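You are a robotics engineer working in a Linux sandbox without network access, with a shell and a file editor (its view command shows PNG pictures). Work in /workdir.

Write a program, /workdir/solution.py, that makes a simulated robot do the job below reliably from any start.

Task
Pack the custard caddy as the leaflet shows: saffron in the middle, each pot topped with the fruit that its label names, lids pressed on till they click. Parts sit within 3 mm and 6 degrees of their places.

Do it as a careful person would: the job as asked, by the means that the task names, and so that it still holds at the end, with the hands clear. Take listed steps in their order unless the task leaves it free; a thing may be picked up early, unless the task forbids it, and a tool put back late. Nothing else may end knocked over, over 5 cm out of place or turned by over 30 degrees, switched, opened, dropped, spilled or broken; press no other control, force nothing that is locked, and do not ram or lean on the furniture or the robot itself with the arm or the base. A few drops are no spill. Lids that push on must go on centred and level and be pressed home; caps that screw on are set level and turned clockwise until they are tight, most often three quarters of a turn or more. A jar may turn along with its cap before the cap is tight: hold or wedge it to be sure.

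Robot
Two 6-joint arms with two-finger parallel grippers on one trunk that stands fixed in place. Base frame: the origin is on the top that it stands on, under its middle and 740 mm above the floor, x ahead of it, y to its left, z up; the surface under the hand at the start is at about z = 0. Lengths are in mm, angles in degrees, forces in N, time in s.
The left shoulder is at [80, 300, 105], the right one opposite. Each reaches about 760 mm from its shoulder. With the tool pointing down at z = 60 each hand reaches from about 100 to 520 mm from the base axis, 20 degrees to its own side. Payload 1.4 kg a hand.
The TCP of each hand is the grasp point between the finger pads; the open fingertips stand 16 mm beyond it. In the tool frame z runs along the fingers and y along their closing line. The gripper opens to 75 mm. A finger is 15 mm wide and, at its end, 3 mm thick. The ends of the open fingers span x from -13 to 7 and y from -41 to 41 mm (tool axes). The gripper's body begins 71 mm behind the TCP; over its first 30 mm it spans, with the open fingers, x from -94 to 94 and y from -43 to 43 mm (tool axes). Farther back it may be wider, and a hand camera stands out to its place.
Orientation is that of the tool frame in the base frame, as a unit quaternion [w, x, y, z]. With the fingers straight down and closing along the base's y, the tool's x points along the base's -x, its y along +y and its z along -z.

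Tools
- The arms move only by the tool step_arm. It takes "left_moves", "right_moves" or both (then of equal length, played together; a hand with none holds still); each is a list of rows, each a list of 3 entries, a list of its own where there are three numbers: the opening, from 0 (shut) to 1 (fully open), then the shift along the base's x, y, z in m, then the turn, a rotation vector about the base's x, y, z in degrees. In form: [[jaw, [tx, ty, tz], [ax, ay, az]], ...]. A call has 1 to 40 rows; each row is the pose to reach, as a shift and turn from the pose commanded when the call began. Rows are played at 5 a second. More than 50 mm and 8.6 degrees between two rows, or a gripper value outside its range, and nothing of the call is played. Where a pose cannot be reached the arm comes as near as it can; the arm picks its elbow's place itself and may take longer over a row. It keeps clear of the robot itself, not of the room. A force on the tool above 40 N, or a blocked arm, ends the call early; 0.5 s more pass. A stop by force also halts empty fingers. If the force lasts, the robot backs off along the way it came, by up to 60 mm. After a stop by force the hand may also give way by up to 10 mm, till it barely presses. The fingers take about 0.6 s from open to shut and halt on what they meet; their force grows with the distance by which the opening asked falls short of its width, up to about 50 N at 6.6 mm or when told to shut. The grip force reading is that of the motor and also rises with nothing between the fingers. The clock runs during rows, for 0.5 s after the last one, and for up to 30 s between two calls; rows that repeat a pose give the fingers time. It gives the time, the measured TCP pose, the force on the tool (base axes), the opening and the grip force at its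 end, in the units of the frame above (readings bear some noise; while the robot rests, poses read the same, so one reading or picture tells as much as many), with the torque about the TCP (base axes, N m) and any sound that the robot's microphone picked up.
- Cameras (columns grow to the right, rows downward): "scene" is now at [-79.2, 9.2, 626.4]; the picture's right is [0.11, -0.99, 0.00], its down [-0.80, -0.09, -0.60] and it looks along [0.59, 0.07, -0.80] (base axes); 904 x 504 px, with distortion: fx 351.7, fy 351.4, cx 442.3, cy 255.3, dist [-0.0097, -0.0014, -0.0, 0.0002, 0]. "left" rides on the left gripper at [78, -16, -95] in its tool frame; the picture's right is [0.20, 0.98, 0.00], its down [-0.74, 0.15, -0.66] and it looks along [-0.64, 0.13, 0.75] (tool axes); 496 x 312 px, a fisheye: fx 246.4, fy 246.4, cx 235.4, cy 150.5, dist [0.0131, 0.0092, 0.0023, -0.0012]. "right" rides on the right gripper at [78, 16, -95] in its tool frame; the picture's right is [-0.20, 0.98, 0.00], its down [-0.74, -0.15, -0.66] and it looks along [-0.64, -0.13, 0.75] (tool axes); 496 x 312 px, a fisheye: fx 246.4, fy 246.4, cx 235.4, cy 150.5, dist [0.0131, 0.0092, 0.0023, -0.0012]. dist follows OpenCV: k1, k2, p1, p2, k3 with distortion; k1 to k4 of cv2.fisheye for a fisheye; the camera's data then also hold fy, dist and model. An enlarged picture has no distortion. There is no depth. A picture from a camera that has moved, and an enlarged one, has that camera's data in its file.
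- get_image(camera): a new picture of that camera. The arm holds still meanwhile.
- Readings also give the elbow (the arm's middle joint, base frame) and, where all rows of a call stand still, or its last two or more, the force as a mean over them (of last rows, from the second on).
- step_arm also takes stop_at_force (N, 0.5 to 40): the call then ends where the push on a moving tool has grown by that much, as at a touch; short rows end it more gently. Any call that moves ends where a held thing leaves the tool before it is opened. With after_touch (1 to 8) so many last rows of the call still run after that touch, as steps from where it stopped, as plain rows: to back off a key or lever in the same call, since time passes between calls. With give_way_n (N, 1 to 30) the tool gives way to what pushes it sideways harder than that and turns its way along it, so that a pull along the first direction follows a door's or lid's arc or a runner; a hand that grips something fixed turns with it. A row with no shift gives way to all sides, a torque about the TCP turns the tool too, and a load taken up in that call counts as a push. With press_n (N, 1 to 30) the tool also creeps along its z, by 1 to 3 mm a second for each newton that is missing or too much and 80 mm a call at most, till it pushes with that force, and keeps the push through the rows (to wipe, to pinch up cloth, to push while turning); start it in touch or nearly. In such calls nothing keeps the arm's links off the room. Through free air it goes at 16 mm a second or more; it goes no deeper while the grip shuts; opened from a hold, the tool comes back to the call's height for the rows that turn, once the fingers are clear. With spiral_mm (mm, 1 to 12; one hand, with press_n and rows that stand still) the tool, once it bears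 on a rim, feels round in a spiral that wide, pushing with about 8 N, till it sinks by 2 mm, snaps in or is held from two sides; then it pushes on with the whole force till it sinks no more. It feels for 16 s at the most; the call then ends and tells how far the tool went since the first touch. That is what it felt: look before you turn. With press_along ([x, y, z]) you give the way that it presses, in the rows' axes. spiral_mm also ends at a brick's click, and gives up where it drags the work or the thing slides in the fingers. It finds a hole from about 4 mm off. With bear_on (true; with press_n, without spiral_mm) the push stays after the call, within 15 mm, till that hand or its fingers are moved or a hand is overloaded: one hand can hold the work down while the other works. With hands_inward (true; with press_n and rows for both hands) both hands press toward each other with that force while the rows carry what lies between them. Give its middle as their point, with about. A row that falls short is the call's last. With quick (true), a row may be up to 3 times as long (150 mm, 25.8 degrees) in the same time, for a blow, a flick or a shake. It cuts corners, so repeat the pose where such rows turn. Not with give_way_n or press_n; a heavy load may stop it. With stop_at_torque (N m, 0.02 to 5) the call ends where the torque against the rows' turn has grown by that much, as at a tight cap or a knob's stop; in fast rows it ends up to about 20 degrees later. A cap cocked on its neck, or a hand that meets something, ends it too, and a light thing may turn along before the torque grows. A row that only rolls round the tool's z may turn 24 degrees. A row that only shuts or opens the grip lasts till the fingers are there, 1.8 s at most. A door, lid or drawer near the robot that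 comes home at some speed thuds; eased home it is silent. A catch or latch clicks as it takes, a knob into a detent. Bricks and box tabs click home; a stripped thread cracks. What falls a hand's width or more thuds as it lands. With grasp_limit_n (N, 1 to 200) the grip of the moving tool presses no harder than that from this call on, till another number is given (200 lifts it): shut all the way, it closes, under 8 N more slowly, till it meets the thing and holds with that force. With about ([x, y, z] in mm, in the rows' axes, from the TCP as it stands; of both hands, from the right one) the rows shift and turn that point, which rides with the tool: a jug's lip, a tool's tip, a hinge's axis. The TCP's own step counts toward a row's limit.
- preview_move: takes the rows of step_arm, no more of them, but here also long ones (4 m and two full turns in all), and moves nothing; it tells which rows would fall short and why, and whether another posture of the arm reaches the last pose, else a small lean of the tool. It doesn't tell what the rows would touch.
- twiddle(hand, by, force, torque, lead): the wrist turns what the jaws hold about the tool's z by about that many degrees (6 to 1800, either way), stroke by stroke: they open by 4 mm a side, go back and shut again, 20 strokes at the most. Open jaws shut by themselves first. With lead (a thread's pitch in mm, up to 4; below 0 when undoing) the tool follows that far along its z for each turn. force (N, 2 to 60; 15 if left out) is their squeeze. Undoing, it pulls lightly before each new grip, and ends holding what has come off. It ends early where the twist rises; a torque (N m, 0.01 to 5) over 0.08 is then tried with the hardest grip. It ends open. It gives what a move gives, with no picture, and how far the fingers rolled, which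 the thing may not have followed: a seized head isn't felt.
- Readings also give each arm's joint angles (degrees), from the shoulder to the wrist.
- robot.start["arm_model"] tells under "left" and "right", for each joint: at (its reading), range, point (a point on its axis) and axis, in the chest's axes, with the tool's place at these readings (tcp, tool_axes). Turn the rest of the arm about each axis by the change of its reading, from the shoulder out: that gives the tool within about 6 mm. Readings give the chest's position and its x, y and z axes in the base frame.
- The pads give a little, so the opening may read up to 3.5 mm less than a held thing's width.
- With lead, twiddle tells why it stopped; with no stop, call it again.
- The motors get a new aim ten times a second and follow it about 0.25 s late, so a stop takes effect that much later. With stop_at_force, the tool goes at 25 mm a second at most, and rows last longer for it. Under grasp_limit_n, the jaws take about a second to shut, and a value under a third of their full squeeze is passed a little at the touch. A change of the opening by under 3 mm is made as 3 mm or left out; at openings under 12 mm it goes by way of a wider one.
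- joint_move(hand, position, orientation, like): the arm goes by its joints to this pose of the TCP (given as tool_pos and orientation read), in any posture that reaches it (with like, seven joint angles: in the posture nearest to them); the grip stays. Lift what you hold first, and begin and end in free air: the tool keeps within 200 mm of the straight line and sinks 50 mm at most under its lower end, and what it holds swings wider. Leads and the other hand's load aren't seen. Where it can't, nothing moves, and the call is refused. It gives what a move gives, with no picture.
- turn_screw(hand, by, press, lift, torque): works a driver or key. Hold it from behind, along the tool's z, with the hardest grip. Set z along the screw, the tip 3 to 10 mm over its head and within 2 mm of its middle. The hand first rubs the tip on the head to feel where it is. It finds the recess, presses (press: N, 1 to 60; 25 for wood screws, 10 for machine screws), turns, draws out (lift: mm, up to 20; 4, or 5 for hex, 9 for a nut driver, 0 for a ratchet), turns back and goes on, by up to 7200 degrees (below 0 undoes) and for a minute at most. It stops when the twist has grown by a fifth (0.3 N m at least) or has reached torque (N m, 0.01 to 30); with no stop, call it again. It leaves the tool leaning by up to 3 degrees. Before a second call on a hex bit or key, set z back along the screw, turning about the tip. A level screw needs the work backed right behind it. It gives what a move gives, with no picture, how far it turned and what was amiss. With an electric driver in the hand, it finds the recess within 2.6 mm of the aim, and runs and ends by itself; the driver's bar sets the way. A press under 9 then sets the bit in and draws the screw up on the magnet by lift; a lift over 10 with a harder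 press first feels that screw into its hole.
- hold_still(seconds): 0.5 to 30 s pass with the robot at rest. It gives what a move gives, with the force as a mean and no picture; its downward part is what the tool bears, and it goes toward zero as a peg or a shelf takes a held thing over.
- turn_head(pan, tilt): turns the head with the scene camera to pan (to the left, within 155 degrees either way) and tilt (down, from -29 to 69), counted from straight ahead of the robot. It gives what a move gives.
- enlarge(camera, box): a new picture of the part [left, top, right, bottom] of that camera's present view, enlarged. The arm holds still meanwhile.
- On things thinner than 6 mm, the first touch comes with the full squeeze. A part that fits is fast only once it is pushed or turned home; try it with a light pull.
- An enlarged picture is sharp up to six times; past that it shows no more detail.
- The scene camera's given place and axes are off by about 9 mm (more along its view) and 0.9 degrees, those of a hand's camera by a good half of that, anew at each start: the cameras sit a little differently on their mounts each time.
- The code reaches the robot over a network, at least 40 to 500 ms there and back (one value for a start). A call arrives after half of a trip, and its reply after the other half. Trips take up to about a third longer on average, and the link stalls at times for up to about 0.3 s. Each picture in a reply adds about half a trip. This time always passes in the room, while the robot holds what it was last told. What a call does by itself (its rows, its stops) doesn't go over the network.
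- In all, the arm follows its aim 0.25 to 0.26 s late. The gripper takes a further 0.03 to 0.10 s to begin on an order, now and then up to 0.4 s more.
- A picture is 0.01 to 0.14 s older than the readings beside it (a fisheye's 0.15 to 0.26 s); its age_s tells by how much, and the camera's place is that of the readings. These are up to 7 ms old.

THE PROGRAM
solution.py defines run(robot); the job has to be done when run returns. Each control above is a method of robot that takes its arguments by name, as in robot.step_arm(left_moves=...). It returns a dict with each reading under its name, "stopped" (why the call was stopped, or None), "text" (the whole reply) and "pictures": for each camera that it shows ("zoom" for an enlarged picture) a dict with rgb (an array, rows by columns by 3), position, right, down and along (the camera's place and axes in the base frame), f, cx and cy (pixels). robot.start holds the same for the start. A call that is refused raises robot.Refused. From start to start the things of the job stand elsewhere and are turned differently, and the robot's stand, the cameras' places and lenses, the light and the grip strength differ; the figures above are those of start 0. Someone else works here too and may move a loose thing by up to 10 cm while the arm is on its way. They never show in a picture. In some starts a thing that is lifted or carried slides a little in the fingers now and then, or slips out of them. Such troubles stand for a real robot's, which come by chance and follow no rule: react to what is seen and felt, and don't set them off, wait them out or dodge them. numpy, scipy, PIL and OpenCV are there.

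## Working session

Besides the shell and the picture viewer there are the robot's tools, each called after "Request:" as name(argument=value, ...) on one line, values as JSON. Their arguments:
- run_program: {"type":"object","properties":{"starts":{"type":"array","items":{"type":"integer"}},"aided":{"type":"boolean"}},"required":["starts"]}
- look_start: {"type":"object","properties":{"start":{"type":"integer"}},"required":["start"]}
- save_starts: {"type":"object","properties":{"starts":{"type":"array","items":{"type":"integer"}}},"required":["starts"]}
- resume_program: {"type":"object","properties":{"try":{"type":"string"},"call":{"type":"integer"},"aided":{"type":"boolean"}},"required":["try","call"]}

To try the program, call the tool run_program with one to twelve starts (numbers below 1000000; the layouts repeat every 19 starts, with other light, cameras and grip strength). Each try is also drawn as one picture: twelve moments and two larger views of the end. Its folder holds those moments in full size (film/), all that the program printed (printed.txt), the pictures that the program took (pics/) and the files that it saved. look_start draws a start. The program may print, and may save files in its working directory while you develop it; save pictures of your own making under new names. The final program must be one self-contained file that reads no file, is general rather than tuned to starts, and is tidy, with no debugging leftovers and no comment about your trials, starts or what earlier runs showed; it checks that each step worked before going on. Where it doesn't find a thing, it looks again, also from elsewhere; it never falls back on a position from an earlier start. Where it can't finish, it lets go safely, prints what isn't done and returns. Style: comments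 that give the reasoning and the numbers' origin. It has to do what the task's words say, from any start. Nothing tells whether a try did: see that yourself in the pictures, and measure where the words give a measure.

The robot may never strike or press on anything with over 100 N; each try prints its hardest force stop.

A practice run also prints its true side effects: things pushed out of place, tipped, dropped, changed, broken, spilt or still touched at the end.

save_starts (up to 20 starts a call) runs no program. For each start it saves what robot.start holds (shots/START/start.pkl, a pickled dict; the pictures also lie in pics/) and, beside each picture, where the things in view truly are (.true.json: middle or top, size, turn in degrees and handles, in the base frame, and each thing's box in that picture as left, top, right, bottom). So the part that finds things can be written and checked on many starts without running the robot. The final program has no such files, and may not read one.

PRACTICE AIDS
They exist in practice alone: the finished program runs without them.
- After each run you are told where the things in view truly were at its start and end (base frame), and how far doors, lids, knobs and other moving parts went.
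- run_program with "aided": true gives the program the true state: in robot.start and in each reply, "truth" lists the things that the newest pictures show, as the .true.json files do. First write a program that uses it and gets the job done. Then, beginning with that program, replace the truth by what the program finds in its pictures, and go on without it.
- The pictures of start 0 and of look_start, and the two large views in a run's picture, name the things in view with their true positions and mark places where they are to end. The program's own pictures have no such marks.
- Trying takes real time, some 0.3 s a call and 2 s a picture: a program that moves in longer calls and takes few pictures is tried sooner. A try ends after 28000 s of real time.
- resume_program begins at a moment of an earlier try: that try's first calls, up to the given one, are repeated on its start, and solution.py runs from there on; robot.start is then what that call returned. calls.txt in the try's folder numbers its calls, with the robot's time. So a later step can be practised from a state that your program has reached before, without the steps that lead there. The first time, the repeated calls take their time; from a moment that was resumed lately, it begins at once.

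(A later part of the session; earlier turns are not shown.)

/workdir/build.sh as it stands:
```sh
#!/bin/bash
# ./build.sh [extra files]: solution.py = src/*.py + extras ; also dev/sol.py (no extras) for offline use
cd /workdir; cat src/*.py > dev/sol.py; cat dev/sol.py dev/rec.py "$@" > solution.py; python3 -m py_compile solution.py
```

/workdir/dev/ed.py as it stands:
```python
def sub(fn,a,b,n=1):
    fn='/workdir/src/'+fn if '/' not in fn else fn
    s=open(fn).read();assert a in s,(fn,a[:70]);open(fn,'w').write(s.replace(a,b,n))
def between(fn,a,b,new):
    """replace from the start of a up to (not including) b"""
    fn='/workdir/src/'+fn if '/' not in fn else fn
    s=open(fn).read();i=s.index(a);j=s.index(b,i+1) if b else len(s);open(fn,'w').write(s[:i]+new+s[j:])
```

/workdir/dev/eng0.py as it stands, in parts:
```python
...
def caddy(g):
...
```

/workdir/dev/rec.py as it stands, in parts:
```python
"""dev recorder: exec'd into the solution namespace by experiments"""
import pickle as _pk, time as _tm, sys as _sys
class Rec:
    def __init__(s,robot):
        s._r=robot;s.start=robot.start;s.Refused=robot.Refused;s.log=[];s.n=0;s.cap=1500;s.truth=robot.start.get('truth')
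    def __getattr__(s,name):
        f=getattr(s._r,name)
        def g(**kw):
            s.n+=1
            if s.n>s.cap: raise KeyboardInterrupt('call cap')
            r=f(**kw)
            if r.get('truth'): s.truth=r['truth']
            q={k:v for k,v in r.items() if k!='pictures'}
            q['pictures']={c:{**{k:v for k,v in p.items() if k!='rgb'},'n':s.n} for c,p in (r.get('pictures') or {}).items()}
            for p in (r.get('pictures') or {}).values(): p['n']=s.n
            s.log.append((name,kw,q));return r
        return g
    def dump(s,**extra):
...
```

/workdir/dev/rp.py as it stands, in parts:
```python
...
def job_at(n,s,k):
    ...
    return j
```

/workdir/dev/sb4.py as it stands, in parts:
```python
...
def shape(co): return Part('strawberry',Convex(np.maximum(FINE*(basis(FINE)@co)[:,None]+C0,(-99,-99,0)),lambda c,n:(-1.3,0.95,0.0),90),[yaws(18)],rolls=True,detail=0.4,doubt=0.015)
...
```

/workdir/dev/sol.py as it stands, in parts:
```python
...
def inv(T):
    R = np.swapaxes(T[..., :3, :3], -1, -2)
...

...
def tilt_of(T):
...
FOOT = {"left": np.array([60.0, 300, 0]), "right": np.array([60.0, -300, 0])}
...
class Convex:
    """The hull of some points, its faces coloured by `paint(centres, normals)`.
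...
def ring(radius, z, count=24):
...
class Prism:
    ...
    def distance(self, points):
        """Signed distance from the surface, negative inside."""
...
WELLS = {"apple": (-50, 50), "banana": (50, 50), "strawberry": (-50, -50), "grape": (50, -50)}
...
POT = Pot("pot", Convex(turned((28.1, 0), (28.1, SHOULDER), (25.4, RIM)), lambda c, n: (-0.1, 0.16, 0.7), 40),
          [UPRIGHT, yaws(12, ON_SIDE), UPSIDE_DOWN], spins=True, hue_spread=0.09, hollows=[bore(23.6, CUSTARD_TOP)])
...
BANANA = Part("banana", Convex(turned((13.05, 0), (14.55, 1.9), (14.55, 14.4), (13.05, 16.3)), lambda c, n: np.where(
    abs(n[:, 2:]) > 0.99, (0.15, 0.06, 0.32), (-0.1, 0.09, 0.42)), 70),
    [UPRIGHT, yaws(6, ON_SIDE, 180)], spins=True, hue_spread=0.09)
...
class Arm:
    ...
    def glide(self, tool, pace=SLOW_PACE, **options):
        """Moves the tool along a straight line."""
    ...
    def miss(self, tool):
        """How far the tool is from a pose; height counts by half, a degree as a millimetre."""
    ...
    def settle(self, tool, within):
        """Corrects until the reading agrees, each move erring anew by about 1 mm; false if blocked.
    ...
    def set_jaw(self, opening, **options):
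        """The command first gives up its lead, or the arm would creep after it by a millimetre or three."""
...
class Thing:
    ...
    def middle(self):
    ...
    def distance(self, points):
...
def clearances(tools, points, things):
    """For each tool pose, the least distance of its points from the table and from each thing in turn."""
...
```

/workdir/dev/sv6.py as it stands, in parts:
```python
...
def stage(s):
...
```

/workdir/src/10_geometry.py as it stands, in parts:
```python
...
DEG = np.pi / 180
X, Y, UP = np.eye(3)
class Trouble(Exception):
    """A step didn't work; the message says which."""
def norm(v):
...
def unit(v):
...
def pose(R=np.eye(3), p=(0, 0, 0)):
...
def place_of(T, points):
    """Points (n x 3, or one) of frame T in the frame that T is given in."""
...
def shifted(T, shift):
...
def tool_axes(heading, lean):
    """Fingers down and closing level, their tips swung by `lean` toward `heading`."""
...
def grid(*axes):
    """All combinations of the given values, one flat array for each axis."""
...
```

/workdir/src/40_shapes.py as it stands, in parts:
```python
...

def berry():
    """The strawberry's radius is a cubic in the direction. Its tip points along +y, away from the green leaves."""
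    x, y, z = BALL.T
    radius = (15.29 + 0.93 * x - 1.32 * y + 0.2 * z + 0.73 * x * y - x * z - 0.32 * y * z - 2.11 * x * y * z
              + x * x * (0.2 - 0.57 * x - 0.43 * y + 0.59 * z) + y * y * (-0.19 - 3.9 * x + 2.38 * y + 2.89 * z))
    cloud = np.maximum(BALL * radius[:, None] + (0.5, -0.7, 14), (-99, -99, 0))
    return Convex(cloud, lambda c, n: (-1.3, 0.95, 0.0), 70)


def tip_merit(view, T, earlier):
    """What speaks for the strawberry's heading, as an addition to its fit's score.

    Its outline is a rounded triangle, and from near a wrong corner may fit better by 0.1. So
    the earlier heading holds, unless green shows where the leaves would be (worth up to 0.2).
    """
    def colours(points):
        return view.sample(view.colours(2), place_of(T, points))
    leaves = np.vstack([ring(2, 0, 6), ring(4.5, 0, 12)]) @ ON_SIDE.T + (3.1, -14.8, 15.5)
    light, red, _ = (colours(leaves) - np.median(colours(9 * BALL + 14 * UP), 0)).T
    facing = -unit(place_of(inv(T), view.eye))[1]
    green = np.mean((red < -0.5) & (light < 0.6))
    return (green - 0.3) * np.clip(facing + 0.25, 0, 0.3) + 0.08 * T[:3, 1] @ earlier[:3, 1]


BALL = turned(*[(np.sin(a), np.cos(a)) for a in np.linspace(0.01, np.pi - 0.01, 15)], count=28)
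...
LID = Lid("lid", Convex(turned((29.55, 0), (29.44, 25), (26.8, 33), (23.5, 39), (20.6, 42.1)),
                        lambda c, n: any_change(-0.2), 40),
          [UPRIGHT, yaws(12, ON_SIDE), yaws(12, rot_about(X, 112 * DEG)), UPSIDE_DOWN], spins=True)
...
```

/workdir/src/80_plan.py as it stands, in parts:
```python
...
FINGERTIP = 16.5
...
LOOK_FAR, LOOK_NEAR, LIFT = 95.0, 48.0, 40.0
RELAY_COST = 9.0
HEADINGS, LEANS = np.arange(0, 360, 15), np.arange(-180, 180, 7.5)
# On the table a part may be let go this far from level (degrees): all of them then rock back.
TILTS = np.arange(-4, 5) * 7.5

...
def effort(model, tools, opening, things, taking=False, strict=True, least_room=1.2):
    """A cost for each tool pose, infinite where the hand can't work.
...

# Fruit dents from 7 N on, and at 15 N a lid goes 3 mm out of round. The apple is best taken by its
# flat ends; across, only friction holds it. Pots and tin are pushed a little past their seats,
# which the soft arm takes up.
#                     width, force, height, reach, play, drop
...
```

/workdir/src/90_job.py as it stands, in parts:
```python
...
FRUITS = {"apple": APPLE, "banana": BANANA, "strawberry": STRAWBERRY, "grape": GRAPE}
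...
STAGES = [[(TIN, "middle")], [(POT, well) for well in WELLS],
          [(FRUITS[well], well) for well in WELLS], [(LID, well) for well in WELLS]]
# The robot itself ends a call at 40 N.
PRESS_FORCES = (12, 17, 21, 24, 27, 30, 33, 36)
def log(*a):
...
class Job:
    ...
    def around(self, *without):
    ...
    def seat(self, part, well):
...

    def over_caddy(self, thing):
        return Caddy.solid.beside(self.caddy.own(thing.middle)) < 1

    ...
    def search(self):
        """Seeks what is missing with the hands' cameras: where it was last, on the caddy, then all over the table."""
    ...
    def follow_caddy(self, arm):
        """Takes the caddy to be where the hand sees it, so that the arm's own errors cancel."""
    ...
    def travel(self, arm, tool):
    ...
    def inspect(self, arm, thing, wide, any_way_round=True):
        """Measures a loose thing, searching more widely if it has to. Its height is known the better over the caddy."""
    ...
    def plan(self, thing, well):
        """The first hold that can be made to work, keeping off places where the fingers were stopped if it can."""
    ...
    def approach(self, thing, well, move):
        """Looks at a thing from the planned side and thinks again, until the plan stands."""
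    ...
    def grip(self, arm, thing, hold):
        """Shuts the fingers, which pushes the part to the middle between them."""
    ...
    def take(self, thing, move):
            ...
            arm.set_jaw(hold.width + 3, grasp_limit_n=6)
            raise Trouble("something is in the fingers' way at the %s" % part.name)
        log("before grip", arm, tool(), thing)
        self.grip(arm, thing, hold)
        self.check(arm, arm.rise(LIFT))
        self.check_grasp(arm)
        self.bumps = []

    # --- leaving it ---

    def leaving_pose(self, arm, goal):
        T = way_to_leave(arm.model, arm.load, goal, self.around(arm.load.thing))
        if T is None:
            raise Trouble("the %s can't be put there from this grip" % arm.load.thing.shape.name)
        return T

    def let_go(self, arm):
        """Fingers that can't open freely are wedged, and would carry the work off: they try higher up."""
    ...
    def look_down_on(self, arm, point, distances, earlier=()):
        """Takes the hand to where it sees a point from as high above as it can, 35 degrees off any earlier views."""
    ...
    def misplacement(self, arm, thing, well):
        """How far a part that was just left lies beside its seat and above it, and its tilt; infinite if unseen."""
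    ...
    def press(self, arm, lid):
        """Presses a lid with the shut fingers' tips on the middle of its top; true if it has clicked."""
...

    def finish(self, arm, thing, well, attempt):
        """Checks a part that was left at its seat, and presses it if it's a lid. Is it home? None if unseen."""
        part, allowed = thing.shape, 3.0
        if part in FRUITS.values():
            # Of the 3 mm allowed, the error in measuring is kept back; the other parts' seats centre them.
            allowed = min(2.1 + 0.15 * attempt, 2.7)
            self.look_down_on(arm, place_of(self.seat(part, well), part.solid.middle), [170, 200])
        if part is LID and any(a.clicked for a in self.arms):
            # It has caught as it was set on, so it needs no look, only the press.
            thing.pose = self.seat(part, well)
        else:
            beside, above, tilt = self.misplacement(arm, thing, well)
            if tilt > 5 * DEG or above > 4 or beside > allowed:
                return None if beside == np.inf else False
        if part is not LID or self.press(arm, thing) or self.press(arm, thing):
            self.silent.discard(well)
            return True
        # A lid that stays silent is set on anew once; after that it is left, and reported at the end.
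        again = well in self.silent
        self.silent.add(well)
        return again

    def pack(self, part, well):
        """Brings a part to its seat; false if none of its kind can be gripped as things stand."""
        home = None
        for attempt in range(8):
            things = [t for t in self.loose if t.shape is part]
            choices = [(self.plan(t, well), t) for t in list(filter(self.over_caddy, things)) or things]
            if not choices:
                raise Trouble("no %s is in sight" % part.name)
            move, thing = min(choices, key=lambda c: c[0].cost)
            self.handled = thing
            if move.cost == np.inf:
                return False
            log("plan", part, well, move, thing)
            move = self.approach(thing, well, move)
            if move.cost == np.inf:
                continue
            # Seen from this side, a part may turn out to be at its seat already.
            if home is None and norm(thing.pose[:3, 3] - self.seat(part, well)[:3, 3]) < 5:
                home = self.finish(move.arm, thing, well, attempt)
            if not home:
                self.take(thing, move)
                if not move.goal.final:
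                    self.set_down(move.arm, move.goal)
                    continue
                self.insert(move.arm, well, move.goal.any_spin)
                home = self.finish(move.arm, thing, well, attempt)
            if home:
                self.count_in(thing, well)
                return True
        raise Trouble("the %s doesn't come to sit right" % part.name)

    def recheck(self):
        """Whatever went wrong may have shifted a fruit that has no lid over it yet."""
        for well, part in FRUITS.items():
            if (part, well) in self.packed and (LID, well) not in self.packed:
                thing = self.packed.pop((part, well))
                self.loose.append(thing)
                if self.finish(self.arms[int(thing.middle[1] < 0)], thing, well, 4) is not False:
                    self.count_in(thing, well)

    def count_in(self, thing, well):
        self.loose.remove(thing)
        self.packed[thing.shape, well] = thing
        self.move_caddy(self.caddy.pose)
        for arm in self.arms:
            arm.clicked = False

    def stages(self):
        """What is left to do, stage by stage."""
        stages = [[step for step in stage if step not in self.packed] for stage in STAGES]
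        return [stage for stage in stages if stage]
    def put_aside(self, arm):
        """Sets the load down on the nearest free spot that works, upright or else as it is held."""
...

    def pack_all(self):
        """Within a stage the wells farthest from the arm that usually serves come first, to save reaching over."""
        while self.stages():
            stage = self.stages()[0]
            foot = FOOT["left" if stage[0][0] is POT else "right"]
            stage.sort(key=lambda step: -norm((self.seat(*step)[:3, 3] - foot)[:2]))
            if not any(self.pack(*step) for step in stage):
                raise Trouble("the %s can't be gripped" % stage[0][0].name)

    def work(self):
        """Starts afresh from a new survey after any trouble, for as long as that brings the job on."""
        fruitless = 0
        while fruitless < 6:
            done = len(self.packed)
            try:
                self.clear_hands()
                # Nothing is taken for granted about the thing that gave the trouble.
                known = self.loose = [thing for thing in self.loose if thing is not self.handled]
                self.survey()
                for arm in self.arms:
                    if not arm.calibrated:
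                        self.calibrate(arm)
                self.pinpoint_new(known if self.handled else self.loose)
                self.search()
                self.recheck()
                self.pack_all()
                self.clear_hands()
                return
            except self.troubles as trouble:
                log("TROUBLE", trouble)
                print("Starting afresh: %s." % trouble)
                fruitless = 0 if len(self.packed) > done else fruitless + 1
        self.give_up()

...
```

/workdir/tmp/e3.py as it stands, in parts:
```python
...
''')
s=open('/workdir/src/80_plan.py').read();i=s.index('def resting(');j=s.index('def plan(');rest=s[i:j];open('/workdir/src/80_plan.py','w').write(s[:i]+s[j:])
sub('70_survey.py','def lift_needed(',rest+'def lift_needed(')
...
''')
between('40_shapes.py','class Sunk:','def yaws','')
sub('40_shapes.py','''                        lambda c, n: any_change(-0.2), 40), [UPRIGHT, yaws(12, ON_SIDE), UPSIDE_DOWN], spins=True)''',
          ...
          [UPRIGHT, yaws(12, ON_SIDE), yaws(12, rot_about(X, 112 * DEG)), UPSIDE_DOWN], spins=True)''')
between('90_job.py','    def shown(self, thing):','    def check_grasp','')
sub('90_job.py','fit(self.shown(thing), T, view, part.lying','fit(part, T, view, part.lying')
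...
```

```bash
cd /workdir/dev && cat drops.py; tail -1 ../tmp/o4.txt; cat ../src/70_survey.py | sed -n 150,285p
```

```text
import os as _os
_seed=int(_os.getcwd().split('start')[-1].split('_')[0]);_rng=np.random.default_rng(_seed)
_DROP=sorted([int(_rng.integers(0,5)),int(_rng.integers(1,5)),int(_rng.integers(5,9)),int(_rng.integers(5,9)),int(_rng.integers(9,13)),int(_rng.integers(9,13))])
_go=Job.go
def _go2(self,arm,joints):
    if arm.load and _DROP and len(self.packed)>=_DROP[0]:
        held=arm.load.thing;points=np.vstack([hand_points(max(arm.jaw,arm.opening),arm.model.mount),place_of(arm.load.grasp,held.shape.solid.cloud)])
        path=way_between(arm.model,arm.q,joints,points,self.around(held))
        mids=place_of(inv(self.caddy.pose)@arm.model.tool_at(path)@arm.load.grasp,held.shape.solid.middle)
        over=Caddy.solid.beside(mids)
        if over[-1]<1 and over[0]>1:
            d=(np.r_[0,norm(np.diff(mids[:,:2],axis=0))]+1e-3)*np.where(over<25,2.5,1);k=_rng.choice(len(d),p=d/d.sum());_DROP.pop(0)
            arm.follow(path[:k+1],CARRY_PACE);arm.set_jaw(arm.opening+12);log('DROP',held.shape.name,mids[k].round());arm.opening=0
            self.check(arm,True)
    _go(self,arm,joints)
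Job.go=_go2
[(0, 0, 0), (0, 1, 0), (0, 2, 0), (0, 3, 0), (0, 4, 0), (1, 0, 0), (1, 1, 0), (1, 2, 0), (1, 3, 0), (2, 0, 0), (2, 1, 0), (2, 2, 0), (3, 0, 0), (3, 1, 0), (4, 0, 0), (0, 0, 1), (0, 1, 1), (0, 2, 1), (0, 3, 1), (1, 0, 1), (1, 1, 1), (1, 2, 1), (2, 0, 1), (2, 1, 1), (3, 0, 1)] [15.63, -2.98, -1.15, 3.34, 0.64, 1.16, 0.92, -4.07, 0.3, -0.3, 0.18, 2.57, -0.93, -1.04, -0.04, -0.85, 1.64, 2.87, -2.97, -1.39, -2.4, 1.08, 0.33, -1.76, 0.37]
    """Intersection over union of a part's silhouette and a patch (a convex polygon of pixels)."""
    outline = cv2.convexHull(view.project(place_of(T, part.hull.cloud)).astype(np.float32))
    common = cv2.intersectConvexConvex(outline, patch)[0]
    return common / (cv2.contourArea(outline) + cv2.contourArea(patch) - common)


def likeness(view, part, T):
    """How well the hues of the faces that show agree with the picture, from 0 to 1."""
    hull, faces = part.hull, part.hull.fair_sample
    sight = unit(place_of(inv(T), view.eye)[..., None, :] - hull.centres[faces])
    facing = np.maximum(np.sum(sight * hull.planes[faces, :3], -1), 0)
    points = place_of(T, 0.85 * hull.centres[faces] + 0.15 * part.solid.middle)
    seen = view.sample(view.against_table, points)[..., 1:]
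    if part is LID:
        # The clear dome makes the caddy pale and the table a little blue.
        agreement = np.where(view.sample(view.screened, points), np.exp(-0.5 * (norm(seen) / 0.2) ** 2),
                             np.clip(0.5 - seen.sum(-1) / 0.1, 0, 1))
    else:
        # The light makes a hue paler or deeper, that of the shiny tin most of all.
        hue, gloss = hull.colours[faces, 1:], 2.0 if part is TIN else 1.4
        depth = np.clip(np.sum(seen * unit(hue), -1), norm(hue) / gloss, norm(hue) * gloss)
        agreement = np.exp(-0.5 * (norm(seen - depth[..., None] * unit(hue)) / part.hue_spread) ** 2)
    weights = facing * view.shows(points)
    return np.sum(weights * agreement, -1) / np.maximum(weights.sum(-1), 0.5 * facing.sum(-1))


def find_large(part, count, view, evidence, supports):
    """Pots or lids: fitted at the peaks of a map, each hiding what it explains from the next.

    They are sought upright first, and only if some are missing in any attitude.
    """
    found, small = [], dict(dsize=None, fx=1 / 3, fy=1 / 3, interpolation=cv2.INTER_AREA)
    for rests, spots in ((part.rests[:1], 6), (part.rests[1:], 2)):
        left = evidence.copy()
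        for _ in range(count + 6):
            smooth = cv2.GaussianBlur(cv2.resize(left * (view.hidden == 0), **small), (0, 0), 5 * MAP_SCALE)
            if len(found) == count or smooth.max() < 0.4:
                break
            peak = 3 * np.array(np.unravel_index(np.argmax(smooth), smooth.shape)[::-1]) + 1
            cv2.circle(left, peak.tolist(), int(18 * MAP_SCALE), 0, -1)
            guesses = resting_guesses(part, view, view.point_at_height(peak, 0), supports, rests)
            best = fit(part, shifted(guesses[:, None], ring(7, 0, spots)), view,
                       lambda T: part.lying_leeway(T, 5, 7))
            if best.score > 0.47 and best.shown > 0.5:
                found.append(Thing(part, laid_down(part, best.pose, view.eye, supports)))
                view.hide(found[-1].outline, 1.5)
    return found


def find_small(parts, view, supports):
    """Each patch of colour is tried as each part; the best matches are handed out first."""
    mask = cv2.morphologyEx(coloured(view), cv2.MORPH_OPEN, disc(4 * MAP_SCALE))
    patches = [cv2.convexHull(c).astype(np.float32)
               for c in cv2.findContours(mask, cv2.RETR_EXTERNAL, cv2.CHAIN_APPROX_SIMPLE)[0]]
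    matches = []
    for k, patch in enumerate(patches):
        moments = cv2.moments(patch)
        point = view.point_at_height(np.array([moments["m10"], moments["m01"]]) / moments["m00"], 0)
        for part in parts:
            def worth(T):
                return overlap(view, part, T, patch) * likeness(view, part, T)
            guesses = sorted(resting_guesses(part, view, point, supports, part.rests), key=worth)[-5:]
            if worth(guesses[-1]) > 0.1:
                fits = [fit(part, T, view, part.lying_leeway(T, 3, 10)) for T in guesses]
                matches += [(f.score * worth(f.pose), k, part, f.pose) for f in fits]
    found, used = [], set()
    for value, k, part, T in sorted(matches, key=lambda m: -m[0]):
        if value > 0.1 and not {k, part} & used:
            used |= {k, part}
            found.append(Thing(part, laid_down(part, T, view.eye, supports)))
    return found


def merit(view, part, found):
    return found.score * np.sqrt(found.shown) * likeness(view, part, found.pose)


def hunt(part, view, place, radius, supports, count):
    """Fits of a part that may have fallen any way round near a place, the best first.

    The caddy is as colourful as the parts, so nothing there stands out. Instead random poses are
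    lowered onto the supports, and the tenth of them whose hues agree best is fitted.
    """
    rng = np.random.default_rng(0)
    spread, lean, share = rng.random((3, 10 * count))
    outward, leaning = rot_about(UP, 360 * DEG * rng.random((2, 10 * count))) @ X
    # Half of the poses lean, by up to 45 degrees, and about a quarter start from the first rest.
    rests = part.rests[np.maximum((share * 1.25 - 0.25) * len(part.rests), 0).astype(int)]
    attitudes = rot_about(leaning, np.maximum(90 * lean - 45, 0) * DEG * (not part.rolls)) @ rests
    guesses = resting(part, attitudes, place + radius * np.sqrt(spread)[:, None] * outward)
    guesses = shifted(guesses, lift_needed(part, guesses, supports)[:, None] * UP)
    guesses = guesses[np.argsort(-likeness(view, part, guesses))[:count]]
    fits = [fit(part, T, view, part.leeway(T, 5, 10)) for T in guesses]
    return sorted(fits, key=lambda found: -merit(view, part, found))


class Head:
    """The scene camera. The head is turned once and stays so, and so its calibration holds.

    The caddy stands flat on the table and shows its pose to a fraction of a millimetre. The
    frame used from then on is the one in which it first stood where this camera saw it.
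    """

    def __init__(self, robot):
        robot.turn_head(pan=0, tilt=56)
        self.lens = Lens(robot, "scene")
        self.camera = camera_pose(robot.get_image(camera="scene")["pictures"]["scene"])
        self.calibrated = False

    def tiles(self):
        """Eight enlargements that cover the table at about 2 pixels a millimetre."""
        pixels = self.lens.pixels(self.camera, block(TABLE[1] + 60 * Y, TABLE[0] - 60 * Y + 40 * UP, 2000))
        low, high = np.maximum(pixels.min(0), 0), np.minimum(pixels.max(0), self.lens.size)
        step = (high - low) / (4, 2)
        return [self.lens.enlarge(low + step * k - 2, low + step * k + step + 2)
                for k in np.stack(grid(range(4), range(2)), 1)]

    def overview(self, tiles):
        return top_view([View(tile, self.camera) for tile in tiles])

    def find_caddy(self, tiles, shape, earlier):
        """It is sought where it last stood, then by its colour, then so across the grey of lids."""
        view = self.overview(tiles)
        for guesses in earlier + [caddy_guesses(view, gaps) for gaps in (0, 60)]:
            found = fit(shape, guesses, view, freedom((6, 6, 4), (0.5, 0.5, 3)), tries=2)
            if found.score > 0.4:
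                break
        else:
            raise Trouble("the caddy isn't in view")
        close = View(self.lens.picture(self.camera, place_of(found.pose, 1.1 * shape.solid.cloud)), self.camera)
        seen = fit(shape, found.pose, close, freedom(3, 0.7)).pose
        x, y, _ = close.point_at_height(close.project(seen[:3, 3]), 0)
        T = standing(x, y, 0, yaw_of(seen))
        if not self.calibrated:
            self.camera, self.calibrated = T @ inv(seen) @ self.camera, True
        return T
```

```bash
cd /workdir/dev && grep -n "def tool_axes" -A8 ../src/10_geometry.py; python3 - <<'E'
from ed import *
between('40_shapes.py','def berry():','def tip_merit','''def berry():
    """The strawberry's radius is a quartic in the direction. Its tip points along +y, away from the green leaves."""
    x, y, z = BALL.T
    even = [[15.63, -2.98, -1.15, 3.34, 0.64], [1.16, 0.92, -4.07, 0.3, 0], [-0.3, 0.18, 2.57, 0, 0],
            [-0.93, -1.04, 0, 0, 0]]
    odd = [[-0.85, 1.64, 2.87, -2.97], [-1.39, -2.4, 1.08, 0], [0.33, -1.76, 0, 0], [0.37, 0, 0, 0]]
    radius = polyval2d(x, y, even) + z * polyval2d(x, y, odd)
    cloud = np.maximum(BALL * radius[:, None] + 14.5 * UP, (-99, -99, 0))
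    return Convex(cloud, lambda c, n: (-1.3, 0.95, 0.0), 70)


''')
sub('40_shapes.py','(3.1, -14.8, 15.5)','(2.7, -15.2, 15.5)')
sub('80_plan.py','''# Fruit dents from 7 N on, and at 15 N a lid goes 3 mm out of round. The apple is best taken by its
# flat ends; across, only friction holds it. Pots and tin are pushed a little past their seats,
# which the soft arm takes up.''','''# Fruit dents from 7 N on, the banana first, and the fingers pass a low limit by up to 4.5 N as they
# touch. At 15 N a lid goes 3 mm out of round. The apple is best taken by its flat ends; across, only
# friction holds it. Pots and tin are pushed a little past their seats, which the soft arm takes up.''')
open('/workdir/src/80_plan.py','a').write('''

def way_to_nudge(arms, thing, things):
    """An arm, a pose for its shut fingers behind a thing, and a level push that gives the thing more room."""
    cloud, best, least = thing.outline, None, np.inf
    pushes = ring(NUDGE, 0)
    rooms = clearances(pose(p=np.linspace(0, 1, 4)[:, None, None] * pushes), cloud, things)
    free = np.all(rooms > np.minimum(rooms[:, :1], 0) - 1.5, (0, 1))
    gains = np.sum(np.exp(-rooms[:, 0] / 10) - np.exp(-rooms[:, -1] / 10), 0)
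    for push, gain in zip(pushes[free], gains[free]):
        turn, lean = grid(np.arange(0, 360, 90) * DEG, np.arange(-30, 31, 15) * DEG)
        axes = tool_axes(np.arctan2(push[1], push[0]) + turn, lean)
        # Pushed low down a thing slides; higher up it may tip, but the fingers find room more easily.
        for share in (0.35, 0.6, 0.8):
            height = cloud[:, 2].min() + share * np.ptp(cloud[:, 2])
            behind = np.max((thing.middle - cloud[cloud[:, 2] > height - 4]) @ unit(push))
            tip = np.r_[thing.middle[:2], height] - (behind + 7) * unit(push)
            tools = pose(axes, tip - FINGERTIP * axes[..., 2])
            for arm in arms:
                cost = effort(arm.model, tools, 0, things + [thing], strict=False, least_room=0.5)
                cost += effort(arm.model, shifted(tools, 1.3 * push), 0, things, strict=False) + 8 * share - 15 * gain
                if cost.min() < least:
                    best, least = (arm, tools[np.argmin(cost)], 1.3 * push), cost.min()
    return best
''')
sub('80_plan.py','RELAY_COST = 9.0\n','RELAY_COST = 9.0\n# How far a thing is pushed when it lies too close to others for a grip.\nNUDGE = 15.0\n')
sub('90_job.py','''    # --- leaving it ---
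''','''    def nudge(self, thing):
        """Pushes a thing that is too hemmed in for a grip toward free room."""
        found = way_to_nudge(self.arms, thing, self.around(thing))
        log("nudge", found and (found[0].side, found[2]))
        if found:
            arm, tool, push = found
            beside = shifted(tool, -thing.middle)
            self.travel(arm, shifted(tool, LIFT * UP))
            if self.over_caddy(thing):
                self.follow_caddy(arm)
            self.inspect(arm, thing, False)
            arm.set_jaw(0, grasp_limit_n=10)
            tool = shifted(beside, thing.middle)
            if arm.settle(shifted(tool, (LIFT - 15) * UP), 1.0) and arm.glide(tool) and arm.miss(tool) < 4:
                arm.glide(shifted(tool, push), stop_at_force=6)

    # --- leaving it ---
''')
sub('90_job.py','''                raise Trouble("the %s can't be gripped" % stage[0][0].name)''','''                self.nudge(self.handled)
                raise Trouble("the %s can't be gripped where it lies" % self.handled.shape.name)''')
between('90_job.py','    def finish(self','    def pack(self','''    def sits_right(self, arm, thing, well, allowed):
        """Is a part down and level, within `allowed` of its seat? None if it isn't seen there."""
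        beside, above, tilt = self.misplacement(arm, thing, well)
        return None if beside == np.inf else bool(beside <= allowed and above <= 4 and tilt <= 5 * DEG)

    def finish(self, arm, thing, well, refusals):
        """Checks a part that was left at its seat, and presses it if it's a lid. Is it home?"""
        part, allowed = thing.shape, TOLERANCE
        if part in FRUITS.values():
            # The error in measuring is kept back, less of it with each try; the other parts' seats centre them.
            allowed -= max(1.0 - 0.2 * refusals, 0.3)
            self.look_down_on(arm, place_of(self.seat(part, well), part.solid.middle), [170, 200])
        if part is LID and any(a.clicked for a in self.arms):
            # It has caught as it was set on, so it needs no look, only the press.
            thing.pose = self.seat(part, well)
        elif not self.sits_right(arm, thing, well, allowed):
            return False
        if part is not LID or self.press(arm, thing) or self.press(arm, thing):
            self.silent.discard(well)
            return True
        # A lid that stays silent is set on anew once; after that it is left, and reported at the end.
        again = well in self.silent
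        self.silent.add(well)
        return again

''')
sub('90_job.py','''        home = None
        for attempt in range(8):''','''        refusals = 0
        for _ in range(8):''')
sub('90_job.py','''            if home is None and norm(thing.pose[:3, 3] - self.seat(part, well)[:3, 3]) < 5:
                home = self.finish(move.arm, thing, well, attempt)
            if not home:''','''            near = norm(thing.pose[:3, 3] - self.seat(part, well)[:3, 3]) < 5
            home = near and not refusals and self.finish(move.arm, thing, well, refusals)
            if not home:''')
sub('90_job.py','''                home = self.finish(move.arm, thing, well, attempt)
            if home:
                self.count_in(thing, well)
                return True
''','''                home = self.finish(move.arm, thing, well, refusals)
            if home:
                self.count_in(thing, well)
                return True
            refusals += 1
''')
between('90_job.py','    def recheck(self','    def count_in','''    def recheck(self):
        """Whatever went wrong may have shifted a part that has nothing packed on top of it yet."""
        for part, well in [step for stage in STAGES[2::-1] for step in stage if step in self.packed]:
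            thing = self.packed[part, well]
            if any(w == well and other.middle[2] > thing.middle[2] for (_, w), other in self.packed.items()):
                continue
            # Under something that has fallen on it, a part can be neither seen nor set right.
            if any(other.distance(thing.middle + np.arange(0, 80, 10)[:, None] * UP).min() < 8 for other in self.loose):
                continue
            arm = self.arms[int(thing.middle[1] < 0)]
            self.look_down_on(arm, thing.middle, [170, 200])
            self.loose.append(self.packed.pop((part, well)))
            right = self.sits_right(arm, thing, well, TOLERANCE - 0.3)
            if right:
                self.count_in(thing, well)
            elif right is None:
                self.loose.remove(thing)

''')
sub('90_job.py','''                self.recheck()
''','''                self.recheck()
                self.search()
''')
sub('90_job.py','''# The robot itself ends a call''','''# How far a part may sit beside its place (mm).
TOLERANCE = 3.0
# The robot itself ends a call''')
E
cat ../src/00_head.py
```

```text
91:def tool_axes(heading, lean):
92-    """Fingers down and closing level, their tips swung by `lean` toward `heading`."""
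93-    return rot_about(UP, heading) @ rot_about(Y, -np.asarray(lean)) @ np.diag([-1.0, 1.0, -1.0])
94-
95-
96-def grid(*axes):
97-    """All combinations of the given values, one flat array for each axis."""
98-    return [a.ravel() for a in np.meshgrid(*axes, indexing="ij")]
99-
"""Pack the custard caddy."""
from functools import cached_property

import cv2
import numpy as np
from scipy.ndimage import gaussian_filter1d
from scipy.optimize import least_squares
from scipy.spatial import ConvexHull
from scipy.spatial.transform import Rotation
```

```bash
cd /workdir/dev && python3 - <<'E'
from ed import *
sub('00_head.py','import numpy as np\n','import numpy as np\nfrom numpy.polynomial.polynomial import polyval2d\n')
between('90_job.py','    def recheck(self','    def count_in','''    def recheck(self):
        """Whatever went wrong may have shifted a part that has nothing packed on top of it yet."""
        for part, well in [step for stage in STAGES[2::-1] for step in stage if step in self.packed]:
            thing = self.packed[part, well]
            if any(w == well and other.middle[2] > thing.middle[2] for (_, w), other in self.packed.items()):
                continue
            column = thing.middle + np.arange(0, 80, 10)[:, None] * UP
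            fallen = [other for other in self.loose if other.distance(column).min() < 8]
            if fallen:
                # It can't be seen now. A fruit counts as loose until whatever has hit it is cleared away.
                if part in FRUITS.values() and not self.near_seat(fallen[0], well):
                    self.loose.append(self.packed.pop((part, well)))
                continue
            arm = self.arms[int(thing.middle[1] < 0)]
            self.look_down_on(arm, thing.middle, [170, 200])
            self.loose.append(self.packed.pop((part, well)))
            right = self.sits_right(arm, thing, well, TOLERANCE - 0.3)
            if right:
                self.count_in(thing, well)
            elif right is None:
                self.loose.remove(thing)

    def clear_away(self, thing, well):
        """Takes a part off the caddy that lies there before its turn; false if it can't be gripped."""
        self.handled = thing
        move = self.plan(thing, well)
        if move.cost < np.inf:
            log("plan", thing.shape, "aside", move, thing)
            move = self.approach(thing, well, move)
        if move.cost < np.inf:
            self.take(thing, move)
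            self.put_aside(move.arm)
        return move.cost < np.inf

''')
sub('90_job.py','''    def over_caddy(self''','''    def near_seat(self, thing, well):
        return norm(thing.pose[:3, 3] - self.seat(thing.shape, well)[:3, 3]) < 5

    def over_caddy(self''')
sub('90_job.py','''            near = norm(thing.pose[:3, 3] - self.seat(part, well)[:3, 3]) < 5
            home = near and not refusals''','''            home = self.near_seat(thing, well) and not refusals''')
between('90_job.py','    def pack_all(self','    def work(self','''    def pack_all(self):
        """Within a stage the wells farthest from the arm that usually serves come first, to save reaching over."""
        while self.stages():
            stage, *later = self.stages()
            foot = FOOT["left" if stage[0][0] is POT else "right"]
            stage.sort(key=lambda step: -norm((self.seat(*step)[:3, 3] - foot)[:2]))
            strays = [(thing, well) for steps in later for part, well in steps for thing in self.loose
                      if thing.shape is part and self.over_caddy(thing)
                      and not any(self.near_seat(thing, other) for other in WELLS)]
            if not (any(self.clear_away(*stray) for stray in strays) or any(self.pack(*step) for step in stage)):
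                self.nudge(self.handled)
                raise Trouble("the %s can't be gripped where it lies" % self.handled.shape.name)

''')
E
cd ..; ./build.sh dev/trace.py; cd dev; cat > b248.py <<'E'
from rp import *
j=job_at(39,248,342)
b=[t for t in j.loose if t.shape is BANANA][0]
t=time.time();f=way_to_nudge(j.arms,b,j.around(b));print(time.time()-t)
if f: C=inv(j.caddy.pose);print(f[0].side,place_of(C@f[1],FINGERTIP*UP),C[:3,:3]@f[2],180-tilt_of(f[1])/DEG,place_of(C,b.middle))
E
python3 b248.py
```

```text
0.8676421642303467
right [20.63  10.476 55.58 ] [-9.712 16.909 -0.037] 0.0 [10.049 28.865 46.165]
```

```bash
cd /workdir
echo "_RESUME=('/workdir/runs/039_start248/state_0342.pkl',342)" > tmp/res.py; ./build.sh dev/trace.py tmp/res.py
```

```text
(no output)
```

Request:
resume_program(try="039_start248", call=342, aided=true)

```text
start 248: the program ran to its end; ended at 1290 s after 444 calls; force stops 0; side effects: fc banana broken; picture: runs/045_start248/film.png
truly, at the start (base frame, mm): custard caddy middle [317.0, -100.0, 15.0], turned -90.0 degrees; saffron tin middle [234.0, 286.0, 30.0], turned -171.0 degrees; custard pot middle [177.0, 111.0, 32.0], turned 10.0 degrees; custard pot middle [289.0, 169.0, 37.0], turned 169.0 degrees; custard pot middle [160.0, 211.0, 27.0], turned 101.0 degrees; custard pot middle [368.0, 171.0, 37.0], turned 90.0 degrees; ripe strawberry middle [147.0, -181.0, 14.0], turned 153.0 degrees; seedless grape middle [161.0, -249.0, 11.0], turned 36.0 degrees; apple piece middle [238.0, -302.0, 21.0], turned -143.0 degrees; banana slice middle [235.0, 34.0, 13.0], turned 9.0 degrees; dome lid middle [262.0, -424.0, 32.0], turned 98.0 degrees; dome lid middle [297.0, -576.0, 27.0], turned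 19.0 degrees; dome lid middle [373.0, -417.0, 32.0], turned 87.0 degrees; dome lid middle [390.0, -500.0, 32.0], turned -113.0 degrees; pot board middle [318.0, 175.0, 5.0], turned -90.0 degrees; lid board middle [323.0, -419.0, 5.0], turned -93.0 degrees
truly, at the end (base frame, mm): custard caddy middle [318.0, -100.0, 15.0], turned -90.0 degrees; saffron tin middle [319.0, -100.0, 31.0], turned 99.0 degrees; custard pot middle [371.0, -150.0, 38.0], turned 154.0 degrees; custard pot middle [369.0, -50.0, 38.0], turned -176.0 degrees; custard pot middle [270.0, -50.0, 38.0], turned -55.0 degrees; custard pot middle [270.0, -150.0, 38.0], turned 10.0 degrees; ripe strawberry middle [271.0, -50.0, 69.0], turned -88.0 degrees; seedless grape middle [271.0, -150.0, 66.0], turned 158.0 degrees; apple piece middle [370.0, -50.0, 66.0], turned -90.0 degrees; banana slice middle [369.0, -150.0, 63.0], turned -57.0 degrees; dome lid middle [270.0, -50.0, 79.0], turned 118.0 degrees; dome lid middle [369.0, -50.0, 79.0], turned 150.0 degrees; dome lid middle [371.0, -150.0, 79.0], turned 67.0 degrees; dome lid middle [270.0, -150.0, 80.0], turned -108.0 degrees; lid board middle [323.0, -419.0, 5.0], turned -93.0 degrees; pot board middle [318.0, 175.0, 5.0], turned -90.0 degrees
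Starting afresh: the banana can't be gripped where it lies.
Starting afresh: the fingers missed the banana.
Starting afresh: the banana isn't where it was.
Starting afresh: the banana doesn't sit in the fingers as it should.
calls 786 real 561 cpu 217
```

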